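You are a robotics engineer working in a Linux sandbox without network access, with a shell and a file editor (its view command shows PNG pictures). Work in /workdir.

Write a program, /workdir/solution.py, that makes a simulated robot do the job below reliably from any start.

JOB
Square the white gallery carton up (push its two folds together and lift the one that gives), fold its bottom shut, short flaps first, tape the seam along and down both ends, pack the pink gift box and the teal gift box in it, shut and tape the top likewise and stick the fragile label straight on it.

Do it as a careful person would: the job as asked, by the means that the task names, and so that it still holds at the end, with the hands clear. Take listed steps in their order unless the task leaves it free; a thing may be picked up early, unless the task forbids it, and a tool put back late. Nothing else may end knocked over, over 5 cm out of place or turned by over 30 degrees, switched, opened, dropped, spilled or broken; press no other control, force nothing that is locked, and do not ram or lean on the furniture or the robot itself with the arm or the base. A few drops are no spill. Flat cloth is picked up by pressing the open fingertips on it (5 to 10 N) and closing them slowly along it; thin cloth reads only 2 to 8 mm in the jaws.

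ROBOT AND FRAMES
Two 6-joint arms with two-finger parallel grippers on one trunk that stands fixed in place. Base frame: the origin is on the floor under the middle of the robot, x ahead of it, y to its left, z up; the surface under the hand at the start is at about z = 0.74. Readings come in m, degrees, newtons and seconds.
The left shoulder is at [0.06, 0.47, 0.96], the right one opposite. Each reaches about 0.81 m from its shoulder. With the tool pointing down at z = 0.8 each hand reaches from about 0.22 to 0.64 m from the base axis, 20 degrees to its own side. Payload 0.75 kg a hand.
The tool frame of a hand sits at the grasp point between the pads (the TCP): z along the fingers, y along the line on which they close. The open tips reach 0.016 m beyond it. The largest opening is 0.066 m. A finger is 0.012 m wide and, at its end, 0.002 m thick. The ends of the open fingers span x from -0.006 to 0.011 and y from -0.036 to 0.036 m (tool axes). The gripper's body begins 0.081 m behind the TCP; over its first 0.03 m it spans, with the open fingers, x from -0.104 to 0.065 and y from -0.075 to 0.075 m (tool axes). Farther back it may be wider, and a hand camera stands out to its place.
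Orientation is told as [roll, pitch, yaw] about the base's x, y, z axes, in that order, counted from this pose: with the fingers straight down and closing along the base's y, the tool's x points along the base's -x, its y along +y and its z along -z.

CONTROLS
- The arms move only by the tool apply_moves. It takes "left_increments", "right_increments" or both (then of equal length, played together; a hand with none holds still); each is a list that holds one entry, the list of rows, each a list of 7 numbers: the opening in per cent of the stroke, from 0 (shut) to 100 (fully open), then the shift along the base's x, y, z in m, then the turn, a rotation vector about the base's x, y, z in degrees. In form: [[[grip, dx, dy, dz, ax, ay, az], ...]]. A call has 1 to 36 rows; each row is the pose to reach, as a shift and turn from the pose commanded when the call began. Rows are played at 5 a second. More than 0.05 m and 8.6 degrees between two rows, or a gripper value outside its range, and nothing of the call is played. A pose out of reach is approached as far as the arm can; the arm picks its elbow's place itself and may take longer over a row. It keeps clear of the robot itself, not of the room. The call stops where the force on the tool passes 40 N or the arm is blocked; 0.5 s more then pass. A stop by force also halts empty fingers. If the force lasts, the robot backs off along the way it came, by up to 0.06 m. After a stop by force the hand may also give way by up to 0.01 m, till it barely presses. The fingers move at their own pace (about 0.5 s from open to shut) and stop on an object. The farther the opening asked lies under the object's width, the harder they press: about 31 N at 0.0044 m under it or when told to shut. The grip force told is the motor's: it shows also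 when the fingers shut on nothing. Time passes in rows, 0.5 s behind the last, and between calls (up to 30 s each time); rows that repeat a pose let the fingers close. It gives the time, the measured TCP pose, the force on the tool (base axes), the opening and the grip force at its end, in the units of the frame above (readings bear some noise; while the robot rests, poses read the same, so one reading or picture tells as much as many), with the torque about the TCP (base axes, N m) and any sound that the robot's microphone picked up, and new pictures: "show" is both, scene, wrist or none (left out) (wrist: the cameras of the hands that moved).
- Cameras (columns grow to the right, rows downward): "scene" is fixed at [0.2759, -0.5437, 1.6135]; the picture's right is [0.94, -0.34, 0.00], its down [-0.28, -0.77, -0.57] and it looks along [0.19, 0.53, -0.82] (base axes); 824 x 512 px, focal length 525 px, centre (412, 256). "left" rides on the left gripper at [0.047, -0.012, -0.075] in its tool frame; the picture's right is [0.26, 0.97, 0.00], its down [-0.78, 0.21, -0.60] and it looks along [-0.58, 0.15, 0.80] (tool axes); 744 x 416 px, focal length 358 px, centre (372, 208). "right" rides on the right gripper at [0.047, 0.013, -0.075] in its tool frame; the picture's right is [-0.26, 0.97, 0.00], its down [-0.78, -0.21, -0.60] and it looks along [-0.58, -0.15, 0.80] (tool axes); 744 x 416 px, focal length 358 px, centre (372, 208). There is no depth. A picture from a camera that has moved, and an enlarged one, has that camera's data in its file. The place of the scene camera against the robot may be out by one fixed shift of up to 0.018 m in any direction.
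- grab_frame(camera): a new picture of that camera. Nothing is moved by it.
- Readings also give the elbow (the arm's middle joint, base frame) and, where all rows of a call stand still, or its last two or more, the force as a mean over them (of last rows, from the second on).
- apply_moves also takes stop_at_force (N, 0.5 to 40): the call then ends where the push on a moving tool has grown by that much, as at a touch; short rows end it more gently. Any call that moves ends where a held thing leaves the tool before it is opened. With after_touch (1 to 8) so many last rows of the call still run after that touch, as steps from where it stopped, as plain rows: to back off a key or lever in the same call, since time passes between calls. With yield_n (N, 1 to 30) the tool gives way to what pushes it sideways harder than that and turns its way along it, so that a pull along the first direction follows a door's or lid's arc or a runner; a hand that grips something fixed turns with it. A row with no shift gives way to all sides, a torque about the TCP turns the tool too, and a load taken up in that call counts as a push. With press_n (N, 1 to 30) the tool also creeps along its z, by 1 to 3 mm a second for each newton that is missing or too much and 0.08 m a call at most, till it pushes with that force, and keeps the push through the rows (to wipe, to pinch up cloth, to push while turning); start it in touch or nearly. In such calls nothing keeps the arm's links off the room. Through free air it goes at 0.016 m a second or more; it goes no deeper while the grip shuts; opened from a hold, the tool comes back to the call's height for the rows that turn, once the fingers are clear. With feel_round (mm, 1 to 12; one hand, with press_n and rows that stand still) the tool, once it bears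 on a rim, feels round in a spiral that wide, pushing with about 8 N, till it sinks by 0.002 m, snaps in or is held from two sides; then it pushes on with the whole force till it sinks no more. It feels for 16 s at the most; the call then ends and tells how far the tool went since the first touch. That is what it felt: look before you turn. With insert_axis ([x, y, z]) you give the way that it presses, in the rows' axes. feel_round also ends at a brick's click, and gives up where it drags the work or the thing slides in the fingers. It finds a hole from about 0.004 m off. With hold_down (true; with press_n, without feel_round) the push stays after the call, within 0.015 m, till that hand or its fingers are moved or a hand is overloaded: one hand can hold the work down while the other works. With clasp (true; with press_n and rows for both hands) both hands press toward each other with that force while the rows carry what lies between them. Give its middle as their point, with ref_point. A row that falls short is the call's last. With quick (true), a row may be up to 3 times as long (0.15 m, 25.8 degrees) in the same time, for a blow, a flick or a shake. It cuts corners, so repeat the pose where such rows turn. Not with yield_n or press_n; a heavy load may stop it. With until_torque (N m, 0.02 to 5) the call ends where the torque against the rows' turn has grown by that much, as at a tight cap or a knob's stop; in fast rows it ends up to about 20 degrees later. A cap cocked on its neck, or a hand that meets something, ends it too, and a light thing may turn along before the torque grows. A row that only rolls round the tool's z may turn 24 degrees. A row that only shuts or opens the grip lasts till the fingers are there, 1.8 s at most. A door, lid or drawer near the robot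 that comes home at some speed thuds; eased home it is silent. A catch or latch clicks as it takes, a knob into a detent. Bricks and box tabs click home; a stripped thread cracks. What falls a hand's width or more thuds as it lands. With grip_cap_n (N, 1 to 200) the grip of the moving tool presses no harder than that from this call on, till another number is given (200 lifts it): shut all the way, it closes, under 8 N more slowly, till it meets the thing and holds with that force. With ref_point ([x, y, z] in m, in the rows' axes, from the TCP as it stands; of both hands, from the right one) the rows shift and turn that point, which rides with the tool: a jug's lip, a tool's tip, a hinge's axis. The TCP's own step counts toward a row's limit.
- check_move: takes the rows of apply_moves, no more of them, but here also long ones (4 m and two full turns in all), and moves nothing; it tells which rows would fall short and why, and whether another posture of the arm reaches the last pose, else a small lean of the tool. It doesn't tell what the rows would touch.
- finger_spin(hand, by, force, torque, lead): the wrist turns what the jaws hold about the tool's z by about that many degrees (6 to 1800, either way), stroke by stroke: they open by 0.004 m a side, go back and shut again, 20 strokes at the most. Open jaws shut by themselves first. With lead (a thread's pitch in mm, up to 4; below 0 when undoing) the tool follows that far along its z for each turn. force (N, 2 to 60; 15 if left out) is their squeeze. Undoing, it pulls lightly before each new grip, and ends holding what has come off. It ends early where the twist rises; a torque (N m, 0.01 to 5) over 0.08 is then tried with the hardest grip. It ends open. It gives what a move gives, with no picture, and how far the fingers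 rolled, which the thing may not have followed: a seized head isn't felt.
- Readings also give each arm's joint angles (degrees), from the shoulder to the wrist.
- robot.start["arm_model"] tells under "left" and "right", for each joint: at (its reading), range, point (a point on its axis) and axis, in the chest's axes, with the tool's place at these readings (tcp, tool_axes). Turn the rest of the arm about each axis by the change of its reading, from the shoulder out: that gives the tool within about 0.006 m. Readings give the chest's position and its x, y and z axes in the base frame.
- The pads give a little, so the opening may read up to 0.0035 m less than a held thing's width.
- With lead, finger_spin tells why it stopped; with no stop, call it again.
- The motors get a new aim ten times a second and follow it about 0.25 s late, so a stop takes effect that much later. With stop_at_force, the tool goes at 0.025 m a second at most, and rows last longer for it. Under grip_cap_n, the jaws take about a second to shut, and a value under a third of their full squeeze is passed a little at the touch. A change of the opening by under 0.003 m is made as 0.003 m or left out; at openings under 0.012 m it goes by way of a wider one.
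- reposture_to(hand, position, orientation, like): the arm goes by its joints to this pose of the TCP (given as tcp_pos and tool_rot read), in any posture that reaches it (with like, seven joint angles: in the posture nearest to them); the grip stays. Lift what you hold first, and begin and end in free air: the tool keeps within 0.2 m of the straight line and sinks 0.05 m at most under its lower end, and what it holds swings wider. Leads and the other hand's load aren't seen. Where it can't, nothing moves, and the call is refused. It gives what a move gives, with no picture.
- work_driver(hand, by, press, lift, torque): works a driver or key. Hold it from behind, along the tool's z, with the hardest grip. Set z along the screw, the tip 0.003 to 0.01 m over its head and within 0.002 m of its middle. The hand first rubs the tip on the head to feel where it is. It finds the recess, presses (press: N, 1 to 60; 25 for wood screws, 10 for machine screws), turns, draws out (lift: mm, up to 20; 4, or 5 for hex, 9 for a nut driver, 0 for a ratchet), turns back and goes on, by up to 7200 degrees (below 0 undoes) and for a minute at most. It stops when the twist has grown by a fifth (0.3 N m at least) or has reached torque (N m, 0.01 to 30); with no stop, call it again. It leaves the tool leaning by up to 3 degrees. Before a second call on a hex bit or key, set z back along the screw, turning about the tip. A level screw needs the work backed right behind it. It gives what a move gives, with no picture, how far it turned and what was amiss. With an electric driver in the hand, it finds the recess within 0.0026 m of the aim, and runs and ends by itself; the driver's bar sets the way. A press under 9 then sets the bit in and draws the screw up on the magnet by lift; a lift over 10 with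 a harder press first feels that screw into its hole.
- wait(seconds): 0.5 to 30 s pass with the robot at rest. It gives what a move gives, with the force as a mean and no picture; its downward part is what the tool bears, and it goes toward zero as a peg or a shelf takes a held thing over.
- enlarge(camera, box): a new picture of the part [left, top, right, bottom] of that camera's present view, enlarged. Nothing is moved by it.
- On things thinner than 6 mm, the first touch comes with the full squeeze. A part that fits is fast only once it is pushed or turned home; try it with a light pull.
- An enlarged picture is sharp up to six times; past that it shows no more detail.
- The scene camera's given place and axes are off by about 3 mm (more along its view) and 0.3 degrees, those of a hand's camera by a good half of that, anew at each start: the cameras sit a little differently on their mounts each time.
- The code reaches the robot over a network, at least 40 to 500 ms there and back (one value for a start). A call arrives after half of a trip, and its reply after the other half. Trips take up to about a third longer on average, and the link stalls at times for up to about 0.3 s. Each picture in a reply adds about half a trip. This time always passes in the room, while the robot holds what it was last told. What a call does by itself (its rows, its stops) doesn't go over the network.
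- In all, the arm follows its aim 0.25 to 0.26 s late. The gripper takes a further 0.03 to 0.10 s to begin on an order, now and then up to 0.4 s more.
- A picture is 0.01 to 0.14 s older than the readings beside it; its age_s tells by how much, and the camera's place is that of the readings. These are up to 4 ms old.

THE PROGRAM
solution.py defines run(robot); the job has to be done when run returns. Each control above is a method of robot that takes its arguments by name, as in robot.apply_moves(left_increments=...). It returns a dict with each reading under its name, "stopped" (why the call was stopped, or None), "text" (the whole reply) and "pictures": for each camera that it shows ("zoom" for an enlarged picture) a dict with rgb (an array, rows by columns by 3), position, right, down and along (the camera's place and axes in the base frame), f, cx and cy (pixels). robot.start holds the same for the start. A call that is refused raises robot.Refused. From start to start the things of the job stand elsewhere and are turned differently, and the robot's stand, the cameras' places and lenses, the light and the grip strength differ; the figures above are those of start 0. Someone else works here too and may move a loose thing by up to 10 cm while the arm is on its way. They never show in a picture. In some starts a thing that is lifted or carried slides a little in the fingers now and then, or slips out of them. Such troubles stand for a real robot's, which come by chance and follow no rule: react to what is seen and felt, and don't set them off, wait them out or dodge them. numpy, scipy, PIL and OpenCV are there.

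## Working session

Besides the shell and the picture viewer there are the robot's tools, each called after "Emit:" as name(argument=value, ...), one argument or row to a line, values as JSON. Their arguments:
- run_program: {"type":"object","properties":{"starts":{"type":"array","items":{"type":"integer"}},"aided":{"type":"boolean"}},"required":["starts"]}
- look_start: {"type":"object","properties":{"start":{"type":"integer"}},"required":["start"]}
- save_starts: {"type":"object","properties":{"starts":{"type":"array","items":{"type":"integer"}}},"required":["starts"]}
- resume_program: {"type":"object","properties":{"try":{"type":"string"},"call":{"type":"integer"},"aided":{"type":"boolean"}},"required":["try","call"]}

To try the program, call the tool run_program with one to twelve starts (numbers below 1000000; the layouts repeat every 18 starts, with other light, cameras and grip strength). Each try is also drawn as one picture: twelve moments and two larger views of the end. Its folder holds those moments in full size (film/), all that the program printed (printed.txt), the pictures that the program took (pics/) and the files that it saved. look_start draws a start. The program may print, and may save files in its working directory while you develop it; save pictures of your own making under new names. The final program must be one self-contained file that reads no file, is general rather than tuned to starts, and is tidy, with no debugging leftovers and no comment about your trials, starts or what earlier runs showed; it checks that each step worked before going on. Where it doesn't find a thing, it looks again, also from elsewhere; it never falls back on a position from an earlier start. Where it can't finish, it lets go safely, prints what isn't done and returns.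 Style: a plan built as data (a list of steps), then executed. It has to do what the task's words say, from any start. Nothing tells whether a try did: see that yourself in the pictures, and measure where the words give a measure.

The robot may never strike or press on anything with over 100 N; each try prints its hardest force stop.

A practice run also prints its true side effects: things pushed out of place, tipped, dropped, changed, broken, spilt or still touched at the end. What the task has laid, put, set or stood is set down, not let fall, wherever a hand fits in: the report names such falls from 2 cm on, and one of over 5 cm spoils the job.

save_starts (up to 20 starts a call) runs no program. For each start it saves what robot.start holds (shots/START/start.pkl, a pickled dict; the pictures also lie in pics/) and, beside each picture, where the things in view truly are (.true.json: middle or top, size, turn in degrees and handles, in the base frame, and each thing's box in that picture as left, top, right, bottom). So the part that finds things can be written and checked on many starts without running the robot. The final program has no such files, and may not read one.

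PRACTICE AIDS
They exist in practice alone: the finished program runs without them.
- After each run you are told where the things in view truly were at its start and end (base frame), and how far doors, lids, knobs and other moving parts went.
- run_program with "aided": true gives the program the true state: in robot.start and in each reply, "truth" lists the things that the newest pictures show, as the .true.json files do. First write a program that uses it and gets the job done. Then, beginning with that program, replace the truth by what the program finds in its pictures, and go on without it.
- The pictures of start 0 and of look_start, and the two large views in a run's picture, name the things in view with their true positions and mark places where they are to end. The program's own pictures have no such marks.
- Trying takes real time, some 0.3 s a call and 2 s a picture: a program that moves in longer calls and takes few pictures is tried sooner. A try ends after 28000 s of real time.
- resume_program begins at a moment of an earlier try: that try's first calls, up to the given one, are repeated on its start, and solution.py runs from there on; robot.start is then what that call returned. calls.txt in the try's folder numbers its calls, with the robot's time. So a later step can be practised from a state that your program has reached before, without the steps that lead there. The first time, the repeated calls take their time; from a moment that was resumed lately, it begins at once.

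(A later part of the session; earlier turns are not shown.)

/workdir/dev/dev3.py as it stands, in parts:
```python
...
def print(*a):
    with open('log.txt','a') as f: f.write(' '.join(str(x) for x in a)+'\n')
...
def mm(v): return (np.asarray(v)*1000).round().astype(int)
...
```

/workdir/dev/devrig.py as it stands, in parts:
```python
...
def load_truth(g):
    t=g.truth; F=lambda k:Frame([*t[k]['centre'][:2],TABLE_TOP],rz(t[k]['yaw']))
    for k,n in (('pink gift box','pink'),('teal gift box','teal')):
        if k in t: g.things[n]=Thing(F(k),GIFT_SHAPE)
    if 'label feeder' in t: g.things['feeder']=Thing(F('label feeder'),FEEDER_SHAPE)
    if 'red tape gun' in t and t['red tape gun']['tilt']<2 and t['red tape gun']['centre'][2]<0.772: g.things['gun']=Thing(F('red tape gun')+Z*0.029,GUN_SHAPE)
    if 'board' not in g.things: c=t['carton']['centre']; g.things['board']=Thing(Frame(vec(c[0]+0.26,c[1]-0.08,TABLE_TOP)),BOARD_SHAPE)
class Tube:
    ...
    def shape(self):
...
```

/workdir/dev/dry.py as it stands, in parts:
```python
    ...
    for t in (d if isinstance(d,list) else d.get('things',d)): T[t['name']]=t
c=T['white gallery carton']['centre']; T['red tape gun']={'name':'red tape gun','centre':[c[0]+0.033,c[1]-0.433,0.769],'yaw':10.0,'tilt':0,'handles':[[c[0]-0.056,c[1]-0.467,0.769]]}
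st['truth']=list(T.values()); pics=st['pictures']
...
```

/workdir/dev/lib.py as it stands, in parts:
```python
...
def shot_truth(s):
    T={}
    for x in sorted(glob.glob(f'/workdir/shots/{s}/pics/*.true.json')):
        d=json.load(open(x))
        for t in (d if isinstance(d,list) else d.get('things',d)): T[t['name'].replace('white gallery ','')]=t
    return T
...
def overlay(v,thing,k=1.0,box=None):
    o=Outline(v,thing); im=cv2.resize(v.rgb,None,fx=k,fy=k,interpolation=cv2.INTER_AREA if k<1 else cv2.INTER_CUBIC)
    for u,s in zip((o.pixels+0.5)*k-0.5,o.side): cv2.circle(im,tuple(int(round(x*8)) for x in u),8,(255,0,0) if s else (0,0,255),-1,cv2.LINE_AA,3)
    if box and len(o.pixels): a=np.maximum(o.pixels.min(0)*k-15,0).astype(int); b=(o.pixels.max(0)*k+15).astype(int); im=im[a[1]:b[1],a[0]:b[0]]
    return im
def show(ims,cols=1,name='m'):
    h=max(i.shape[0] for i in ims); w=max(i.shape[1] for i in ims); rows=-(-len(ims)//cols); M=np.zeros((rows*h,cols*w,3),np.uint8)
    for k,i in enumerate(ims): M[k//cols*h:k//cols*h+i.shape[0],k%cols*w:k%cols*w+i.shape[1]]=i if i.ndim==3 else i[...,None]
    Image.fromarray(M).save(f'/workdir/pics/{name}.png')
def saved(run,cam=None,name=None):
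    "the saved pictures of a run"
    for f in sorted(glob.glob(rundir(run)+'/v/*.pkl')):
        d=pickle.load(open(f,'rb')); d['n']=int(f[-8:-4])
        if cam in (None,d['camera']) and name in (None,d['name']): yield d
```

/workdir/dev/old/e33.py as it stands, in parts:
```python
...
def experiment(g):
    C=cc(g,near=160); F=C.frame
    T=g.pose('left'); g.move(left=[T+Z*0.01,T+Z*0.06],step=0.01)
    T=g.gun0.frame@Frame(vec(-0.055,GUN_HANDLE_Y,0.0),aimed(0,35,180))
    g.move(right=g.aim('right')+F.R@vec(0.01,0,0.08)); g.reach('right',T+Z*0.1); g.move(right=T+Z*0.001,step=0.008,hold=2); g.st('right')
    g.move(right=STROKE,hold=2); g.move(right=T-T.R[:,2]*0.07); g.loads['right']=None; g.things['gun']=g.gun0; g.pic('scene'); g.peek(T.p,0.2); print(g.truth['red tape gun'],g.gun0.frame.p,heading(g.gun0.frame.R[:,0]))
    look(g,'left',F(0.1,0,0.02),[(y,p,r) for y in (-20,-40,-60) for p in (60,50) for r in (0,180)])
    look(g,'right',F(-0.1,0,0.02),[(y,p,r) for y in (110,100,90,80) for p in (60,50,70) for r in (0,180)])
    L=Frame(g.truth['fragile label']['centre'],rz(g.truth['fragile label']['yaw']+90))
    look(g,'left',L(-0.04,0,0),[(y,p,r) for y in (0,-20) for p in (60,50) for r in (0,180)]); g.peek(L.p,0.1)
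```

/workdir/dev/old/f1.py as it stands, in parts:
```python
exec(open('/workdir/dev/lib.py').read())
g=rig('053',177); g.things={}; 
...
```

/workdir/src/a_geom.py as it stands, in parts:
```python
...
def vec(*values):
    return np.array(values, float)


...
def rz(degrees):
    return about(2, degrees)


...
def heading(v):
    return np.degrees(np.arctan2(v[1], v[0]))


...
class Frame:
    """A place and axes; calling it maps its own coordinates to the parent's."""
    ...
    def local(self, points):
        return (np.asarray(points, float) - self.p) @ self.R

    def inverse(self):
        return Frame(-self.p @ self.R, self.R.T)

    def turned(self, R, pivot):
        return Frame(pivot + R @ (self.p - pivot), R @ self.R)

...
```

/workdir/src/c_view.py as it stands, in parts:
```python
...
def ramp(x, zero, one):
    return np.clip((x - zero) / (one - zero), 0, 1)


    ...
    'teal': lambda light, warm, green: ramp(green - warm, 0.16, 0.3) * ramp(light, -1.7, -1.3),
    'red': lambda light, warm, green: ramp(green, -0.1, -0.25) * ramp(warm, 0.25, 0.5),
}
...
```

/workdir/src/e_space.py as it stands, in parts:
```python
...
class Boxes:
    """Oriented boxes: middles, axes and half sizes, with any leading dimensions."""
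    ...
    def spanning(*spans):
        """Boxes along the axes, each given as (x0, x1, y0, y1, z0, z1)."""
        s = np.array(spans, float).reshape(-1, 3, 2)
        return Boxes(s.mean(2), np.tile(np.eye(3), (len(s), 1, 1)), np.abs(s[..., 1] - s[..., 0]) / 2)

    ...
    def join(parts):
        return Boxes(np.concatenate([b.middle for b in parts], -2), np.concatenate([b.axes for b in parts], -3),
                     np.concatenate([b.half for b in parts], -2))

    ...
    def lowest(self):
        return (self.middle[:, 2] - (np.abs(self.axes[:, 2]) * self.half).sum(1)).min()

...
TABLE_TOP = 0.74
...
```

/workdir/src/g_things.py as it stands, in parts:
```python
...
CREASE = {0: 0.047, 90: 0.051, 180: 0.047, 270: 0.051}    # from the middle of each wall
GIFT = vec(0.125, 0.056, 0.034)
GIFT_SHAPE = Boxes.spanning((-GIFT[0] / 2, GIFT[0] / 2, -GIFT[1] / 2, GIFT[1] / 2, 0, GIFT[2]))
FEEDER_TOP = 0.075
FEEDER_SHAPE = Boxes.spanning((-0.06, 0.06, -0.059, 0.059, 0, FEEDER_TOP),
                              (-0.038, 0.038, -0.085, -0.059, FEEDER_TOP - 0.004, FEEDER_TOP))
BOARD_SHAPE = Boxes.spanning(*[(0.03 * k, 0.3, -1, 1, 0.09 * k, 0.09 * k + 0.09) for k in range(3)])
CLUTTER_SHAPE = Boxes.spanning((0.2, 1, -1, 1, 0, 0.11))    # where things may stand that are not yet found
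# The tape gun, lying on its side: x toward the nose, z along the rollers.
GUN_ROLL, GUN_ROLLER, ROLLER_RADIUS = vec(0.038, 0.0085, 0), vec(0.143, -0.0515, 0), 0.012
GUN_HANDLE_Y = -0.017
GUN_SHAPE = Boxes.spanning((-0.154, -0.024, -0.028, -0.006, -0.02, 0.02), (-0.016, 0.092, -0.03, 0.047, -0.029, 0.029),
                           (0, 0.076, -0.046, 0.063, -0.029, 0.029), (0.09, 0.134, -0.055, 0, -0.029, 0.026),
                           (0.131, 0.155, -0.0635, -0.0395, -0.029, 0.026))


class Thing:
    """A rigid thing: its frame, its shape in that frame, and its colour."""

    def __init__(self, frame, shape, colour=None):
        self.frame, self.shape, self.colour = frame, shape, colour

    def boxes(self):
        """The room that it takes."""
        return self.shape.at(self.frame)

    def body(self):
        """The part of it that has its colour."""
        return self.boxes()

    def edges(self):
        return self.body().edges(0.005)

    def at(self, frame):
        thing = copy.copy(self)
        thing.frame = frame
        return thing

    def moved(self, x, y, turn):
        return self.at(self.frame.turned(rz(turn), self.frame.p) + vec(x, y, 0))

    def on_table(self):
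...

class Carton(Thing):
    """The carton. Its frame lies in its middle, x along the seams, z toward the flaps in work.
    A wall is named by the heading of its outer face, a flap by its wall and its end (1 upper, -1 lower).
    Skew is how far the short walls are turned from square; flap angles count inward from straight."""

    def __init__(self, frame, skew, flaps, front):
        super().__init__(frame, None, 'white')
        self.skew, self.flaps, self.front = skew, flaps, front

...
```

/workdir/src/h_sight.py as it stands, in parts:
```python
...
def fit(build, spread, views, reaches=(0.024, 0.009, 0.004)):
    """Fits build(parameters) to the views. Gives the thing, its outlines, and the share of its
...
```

View /workdir/pics/m.png

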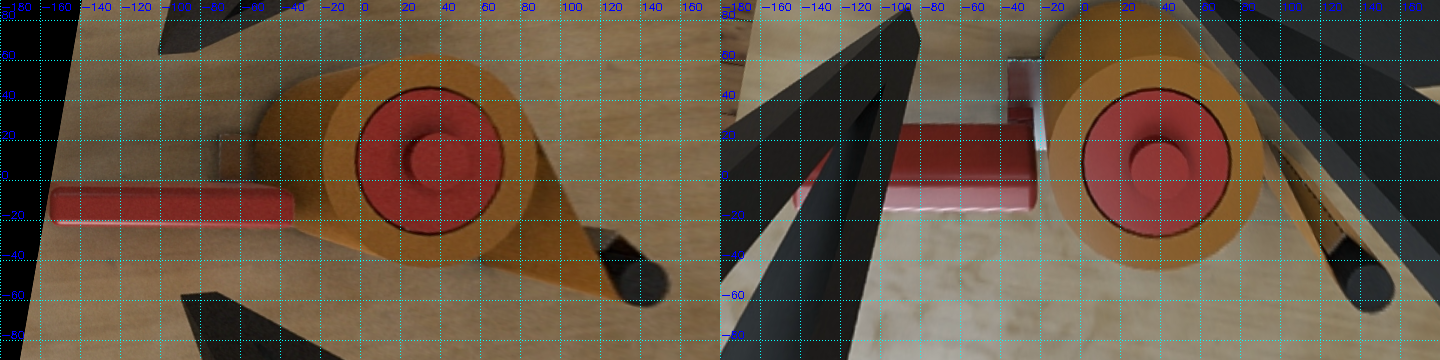

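View /workdir/pics/n.png

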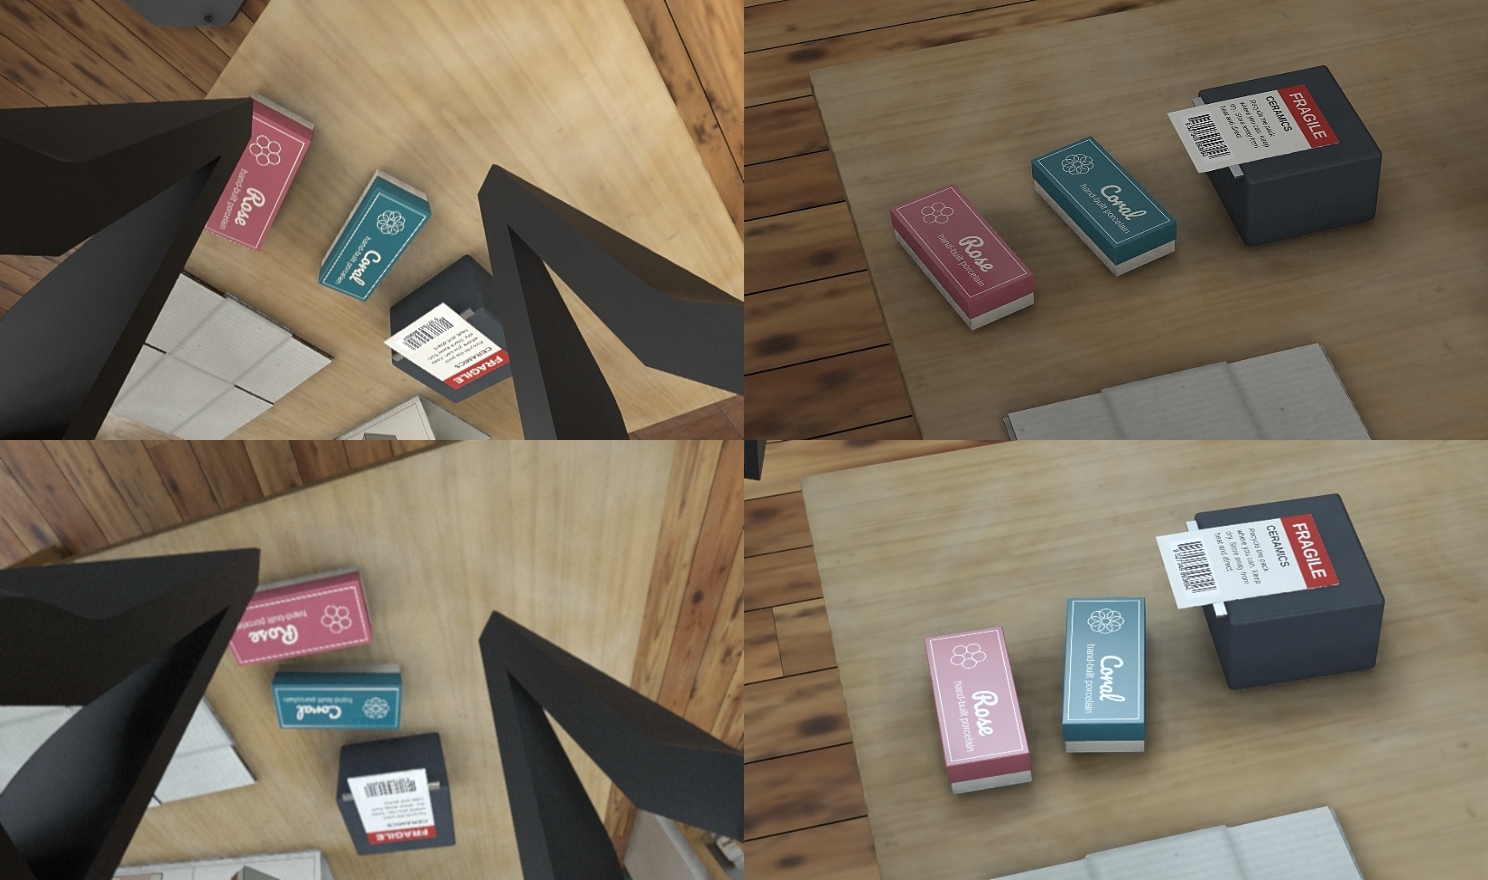

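```bash
cd /workdir; python3 - <<'E'
import re
s=open('src/g_things.py').read()
a=s.index('GIFT = vec'); b=s.index('class Carton(Thing)')
new='''GIFT = vec(0.125, 0.056, 0.034)
GIFT_SHAPE = Boxes.spanning((-GIFT[0] / 2, GIFT[0] / 2, -GIFT[1] / 2, GIFT[1] / 2, 0, GIFT[2]))
GIFT_LID = Boxes.spanning((-GIFT[0] / 2, GIFT[0] / 2, -GIFT[1] / 2, GIFT[1] / 2, 0.014, GIFT[2]))
# The label: x toward its red band. Its feeder has the same frame.
LABEL_END = 0.057
LABEL_SHAPE = Boxes.spanning((-LABEL_END, LABEL_END, -0.038, 0.038, -0.0005, 0))
LABEL_WHITE = Boxes.spanning((-LABEL_END, 0.034, -0.038, 0.038, -0.0005, 0))
FEEDER_TOP = 0.075
FEEDER_SHAPE = Boxes.spanning((-0.034, 0.086, -0.059, 0.059, -FEEDER_TOP, 0), (-LABEL_END, 0, -0.038, 0.038, -0.004, 0))
BOARD_SHAPE = Boxes.spanning(*[(0.03 * k, 0.3, -1, 1, 0.09 * k, 0.09 * k + 0.09) for k in range(3)])
CLUTTER_SHAPE = Boxes.spanning((0.2, 1, -1, 1, 0, 0.11))    # where things may stand that are not yet found
# The tape gun, lying on its side: x toward the nose, z along the rollers.
GUN_ROLL, ROLL_RADIUS, HUB_RADIUS, TAPE_HALF = vec(0.038, 0.0085, 0), 0.054, 0.037, 0.024
GUN_ROLLER, ROLLER_RADIUS = vec(0.143, -0.0515, 0), 0.012
GUN_HANDLE = Boxes.spanning((-0.154, -0.024, -0.028, -0.006, -0.02, 0.02))
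GUN_SHAPE = Boxes.join([GUN_HANDLE, Boxes.spanning(
    (-0.016, 0.092, -0.03, 0.047, -0.029, 0.029), (0, 0.076, -0.046, 0.063, -0.029, 0.029),
    (0.09, 0.134, -0.055, 0, -0.029, 0.026), (0.131, 0.155, -0.0635, -0.0395, -0.029, 0.026))])


class Thing:
    """A rigid thing: its frame, its shape in that frame, its colour, and the part that has this colour."""
    spread = 0.01, 0.01, 4    # how far a fit may take the parameters of varied()

    def __init__(self, frame, shape, colour=None, coloured=None):
        self.frame, self.shape, self.colour, self.coloured = frame, shape, colour, coloured

    def boxes(self):
        return self.shape.at(self.frame)

    def body(self):
        return self.boxes() if self.coloured is None else self.coloured.at(self.frame)

    def edges(self):
        return self.body().edges(0.005)

    def at(self, frame):
        thing = copy.copy(self)
        thing.frame = frame
        return thing

    def moved(self, x, y, turn):
        return self.at(self.frame.turned(rz(turn), self.frame.p) + vec(x, y, 0))

    def varied(self, parameters):
        return self.moved(*parameters)

    def on_table(self):
        return self.at(self.frame + Z * (TABLE_TOP - self.boxes().lowest()))


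class Gun(Thing):
    """The tape gun; it is known by its red handle and its amber roll."""

    def __init__(self, frame):
        turns = rz(np.arange(0, 180, 15))
        roll = Boxes(np.tile(GUN_ROLL, (len(turns), 1)), turns, vec(ROLL_RADIUS, 0.1316 * ROLL_RADIUS, TAPE_HALF))
        super().__init__(frame, GUN_SHAPE, 'glowing', Boxes.join([GUN_HANDLE, roll]))

    def edges(self):
        turns = rz(np.arange(0, 360, 7.5))
        rings = [(GUN_ROLL + radius * turns[..., 0] + Z * z, turns[..., 1]) for radius, z in
                 ((ROLL_RADIUS, TAPE_HALF), (ROLL_RADIUS, -TAPE_HALF), (HUB_RADIUS, TAPE_HALF))]
        points, ways = map(np.concatenate, zip(GUN_HANDLE.edges(0.008), *rings))
        return self.frame(points), ways @ self.frame.R.T


'''
open('src/g_things.py','w').write(s[:a]+new+s[b:])
s=open('src/c_view.py').read()
s=s.replace("""    'red': lambda light, warm, green: ramp(green, -0.1, -0.25) * ramp(warm, 0.25, 0.5),""","""    'glowing': lambda light, warm, green: np.maximum(ramp(warm, 0.6, 0.9), ramp(green, -0.06, -0.16)),""")
open('src/c_view.py','w').write(s)
E
cat > /tmp/t.py <<'E'
exec(open('/workdir/dev/lib.py').read())
for s in range(18):
    T=shot_truth(s); l,f=T.get('fragile label'),T.get('label feeder')
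    if l and f: print(s,mm(Frame(l['centre'],rz(l['yaw']+90)).local(f['centre'])),l['yaw'],f['yaw'],end='; ')
print()
R=('077_start1','077_start2','077_start5','077_start6')
for r in R:
    D=list(saved(r,name='pink')); V=[d['view'] for d in D]; T=D[-1]['truth']
    for n in ('pink','teal'):
        t=T[n+' gift box']; F=Frame([*t['centre'][:2],.74],rz(t['yaw'])); P=[0]
        def build(p):
            P[0]=p; return Thing(F,GIFT_SHAPE,n,Boxes.spanning((-.0625-p[3],.0625+p[3],-.028-p[4],.028+p[4],.014+p[5],.034+p[6]))).moved(*p[:3])
        Boxes.edges.__defaults__
        class TT(Thing):
            def edges(s):
                b=s.body(); pts,w=GIFT_LID.edges(0.005); return s.frame((pts-GIFT_LID.middle[0])*s.coloured.half[0]/GIFT_LID.half[0]+s.coloured.middle[0]),w@s.frame.R.T
        def build2(p): b=build(p); b.__class__=TT; return b
        th,o,b=fit(build2,(.01,.01,4,.002,.002,.004,.002),V); print(r,n,(P[0]*[1e3,1e3,1,1e3,1e3,1e3,1e3]).round(1),round(b,2),'single',[ (mm(x[0].frame.p-F.p)[:2].tolist(),round(x[2],2)) for x in (fit(Thing(F,GIFT_SHAPE,n,GIFT_LID).varied,Thing.spread,[v]) for v in V)])
    t=T['fragile label']; F=Frame(t['centre'],rz(t['yaw']+90))
    for v in V: v.blockers=Boxes.join([v.blockers])
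    print(r,'label',[ (mm(F.local(x[0].frame.p))[:2].tolist(),round(heading(x[0].frame.R[:,0])-t['yaw']-90,1),round(x[2],2)) for x in (fit(Thing(F,FEEDER_SHAPE,'white',LABEL_WHITE).varied,Thing.spread,[v]) for v in V)])
ims=[]
for r in R:
    D=list(saved(r,name='gun')); V=[d['view'] for d in D]; t=D[-1]['truth']['red tape gun']; F=Frame(t['centre'],rz(t['yaw']))
    X_=[fit(Gun(F).varied,Thing.spread,[v]) for v in V]
    print(r,'gun',[(mm(F.local(x[0].frame.p))[:2].tolist(),round(heading(x[0].frame.R[:,0])-t['yaw'],1),round(x[2],2)) for x in X_])
    ims.append(overlay(V[1],X_[1][0],2,True))
show(ims,4)
E
python3 /tmp/t.py
```

```text
0 [ 26   0 -38] -96.0 -96.0; 4 [ 25  -1 -38] -100.0 -100.0; 5 [ 26   0 -38] -79.0 -79.0; 6 [ 26   0 -38] -93.0 -93.0; 7 [ 26  -1 -38] -86.0 -86.0; 8 [ 26   0 -38] -82.0 -82.0; 11 [ 25   0 -38] -85.0 -85.0; 12 [ 26   0 -38] -95.0 -95.0; 13 [ 27   0 -38] -70.0 -70.0; 14 [ 26   0 -38] -85.0 -85.0; 15 [ 26   0 -38] -86.0 -86.0; 16 [ 25   0 -38] -86.0 -86.0; 17 [ 26   0 -38] -90.0 -90.0; 
077_start1 pink [-1.1  0.9  0.1 -0.2  0.1 -1.5 -2.3] 1.0 single [([-1, 1], np.float64(1.0)), ([-2, -1], np.float64(1.0))]
077_start1 teal [-1.5  0.9 -0.4 -3.  -1.8 -4.8  0.1] 1.0 single [([-2, 1], np.float64(0.99)), ([-2, -1], np.float64(1.0))]
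077_start1 label [([-5, 2], np.float64(-0.7), np.float64(0.69)), ([-3, -1], np.float64(-0.4), np.float64(0.94))]
077_start2 pink [-1.5 -2.5 -0.6 -0.3 -0.1  0.9  0.2] 1.0 single [([-2, -3], np.float64(1.0)), ([-1, -3], np.float64(1.0))]
077_start2 teal [-1.6 -4.5 -0.4 -0.9 -0.5 -1.4 -1.3] 1.0 single [([-2, -4], np.float64(0.98)), ([-2, -4], np.float64(1.0))]
077_start2 label [([-5, -3], np.float64(-0.1), np.float64(0.42)), ([-3, -4], np.float64(-0.1), np.float64(0.64))]
077_start5 pink [-7.1  5.3 -0.1 -0.6 -0.2  3.4  2.2] 0.98 single [([-8, 3], np.float64(0.99)), ([-6, 3], np.float64(1.0))]
077_start5 teal [-5.8  1.6 -0.3 -0.4 -0.2 -1.4 -2.4] 0.99 single [([-10, 3], np.float64(0.94)), ([-7, 2], np.float64(0.94))]
077_start5 label [([-10, 7], np.float64(0.1), np.float64(0.7)), ([-7, 5], np.float64(-0.4), np.float64(0.93))]
077_start6 pink [ 1.  -1.5 -0.2  1.9 -0.   2.6  1. ] 0.86 single [([2, 0], np.float64(1.0)), ([1, -1], np.float64(1.0))]
077_start6 teal [ 0.5 -0.7  0.1  0.  -0.3  0.6 -2.4] 0.99 single [([1, 0], np.float64(0.93)), ([0, -1], np.float64(0.97))]
077_start6 label [([-5, 0], np.float64(-0.4), np.float64(0.77)), ([-1, -3], np.float64(-0.5), np.float64(0.94))]
077_start1 gun [([-4, 1], np.float64(-0.5), np.float64(0.79)), ([-4, 2], np.float64(-0.9), np.float64(0.7))]
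077_start2 gun [([-5, -2], np.float64(0.1), np.float64(0.63)), ([-5, -1], np.float64(-0.1), np.float64(0.61))]
077_start5 gun [([-8, 4], np.float64(-1.1), np.float64(0.67)), ([-8, 5], np.float64(-2.7), np.float64(0.49))]
077_start6 gun [([-2, 2], np.float64(-0.9), np.float64(0.67)), ([1, -2], np.float64(3.9), np.float64(0.73))]
```

View /workdir/pics/m.png

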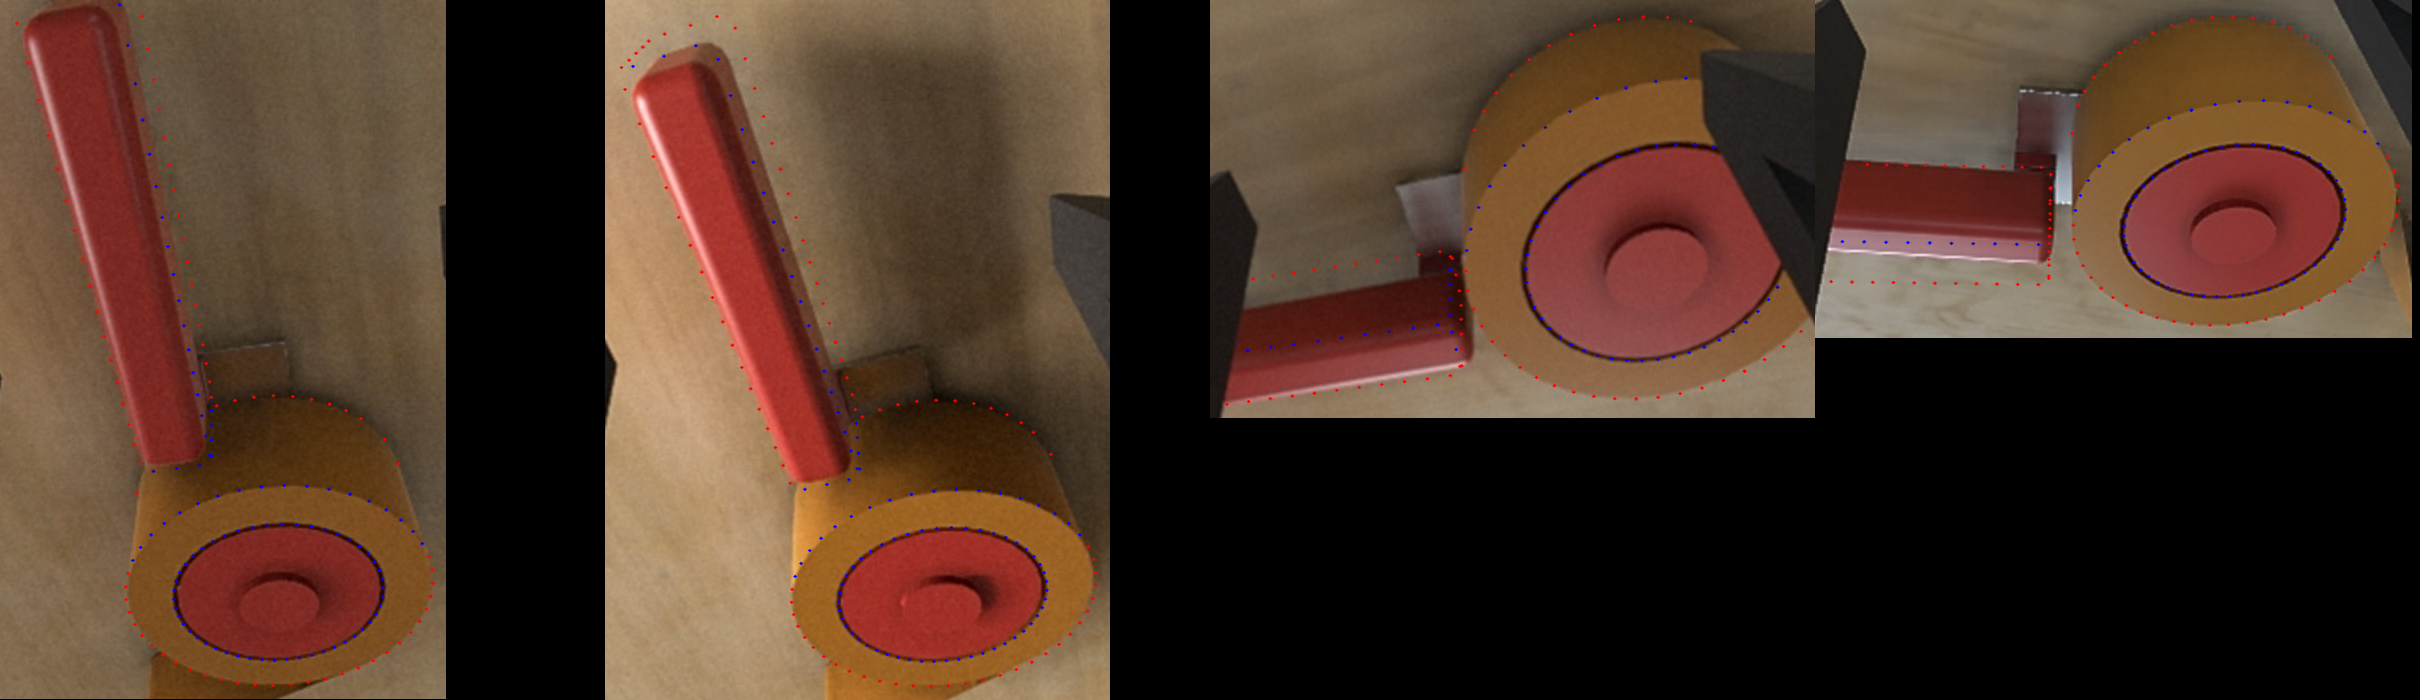

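```bash
cd /workdir; cat > /tmp/t.py <<'E'
exec(open('/workdir/dev/lib.py').read())
R=('077_start1','077_start2','077_start5','077_start6'); VV=[]
for r in R:
    D=list(saved(r,name='gun')); V=[d['view'] for d in D]; t=D[-1]['truth']['red tape gun']; F=Frame(t['centre'],rz(t['yaw']))
    for v in V:
        G=fit(lambda p:Gun(F).moved(p[0],p[1],0),(.01,.01),[v])[0].frame
        v.frame=G.inverse()@v.frame; v.blockers=v.blockers.at(G.inverse()); VV.append(v)
H0=GUN_HANDLE; pts0,w0=H0.edges(0.008); P=[0]
class TT(Gun):
    def edges(s):
        p,w=Gun.edges(s); p[:len(pts0)]=(pts0-H0.middle[0])*s.H.half[0]/H0.half[0]+s.H.middle[0]; return p,w
def build(p):
    P[0]=vec(-0.150,-0.026,-0.027,-0.007,-0.018,0.018)+p; g=TT(Frame(vec(0,0,0))); g.H=Boxes.spanning(P[0]); g.coloured.middle[0]=g.H.middle[0]; g.coloured.half=g.coloured.half.copy(); g.coloured.half[0]=g.H.half[0]; return g
g,o,b=fit(build,[.004]*6,VV,(0.012,0.006,0.004,0.003)); print((P[0]*1000).round(1),b)
show([overlay(v,g,1.3,True) for v in VV],4)
E
python3 /tmp/t.py
```

```text
[-148.1  -20.7  -29.6   -9.2  -16.    12.2] 0.8521341463414634
```

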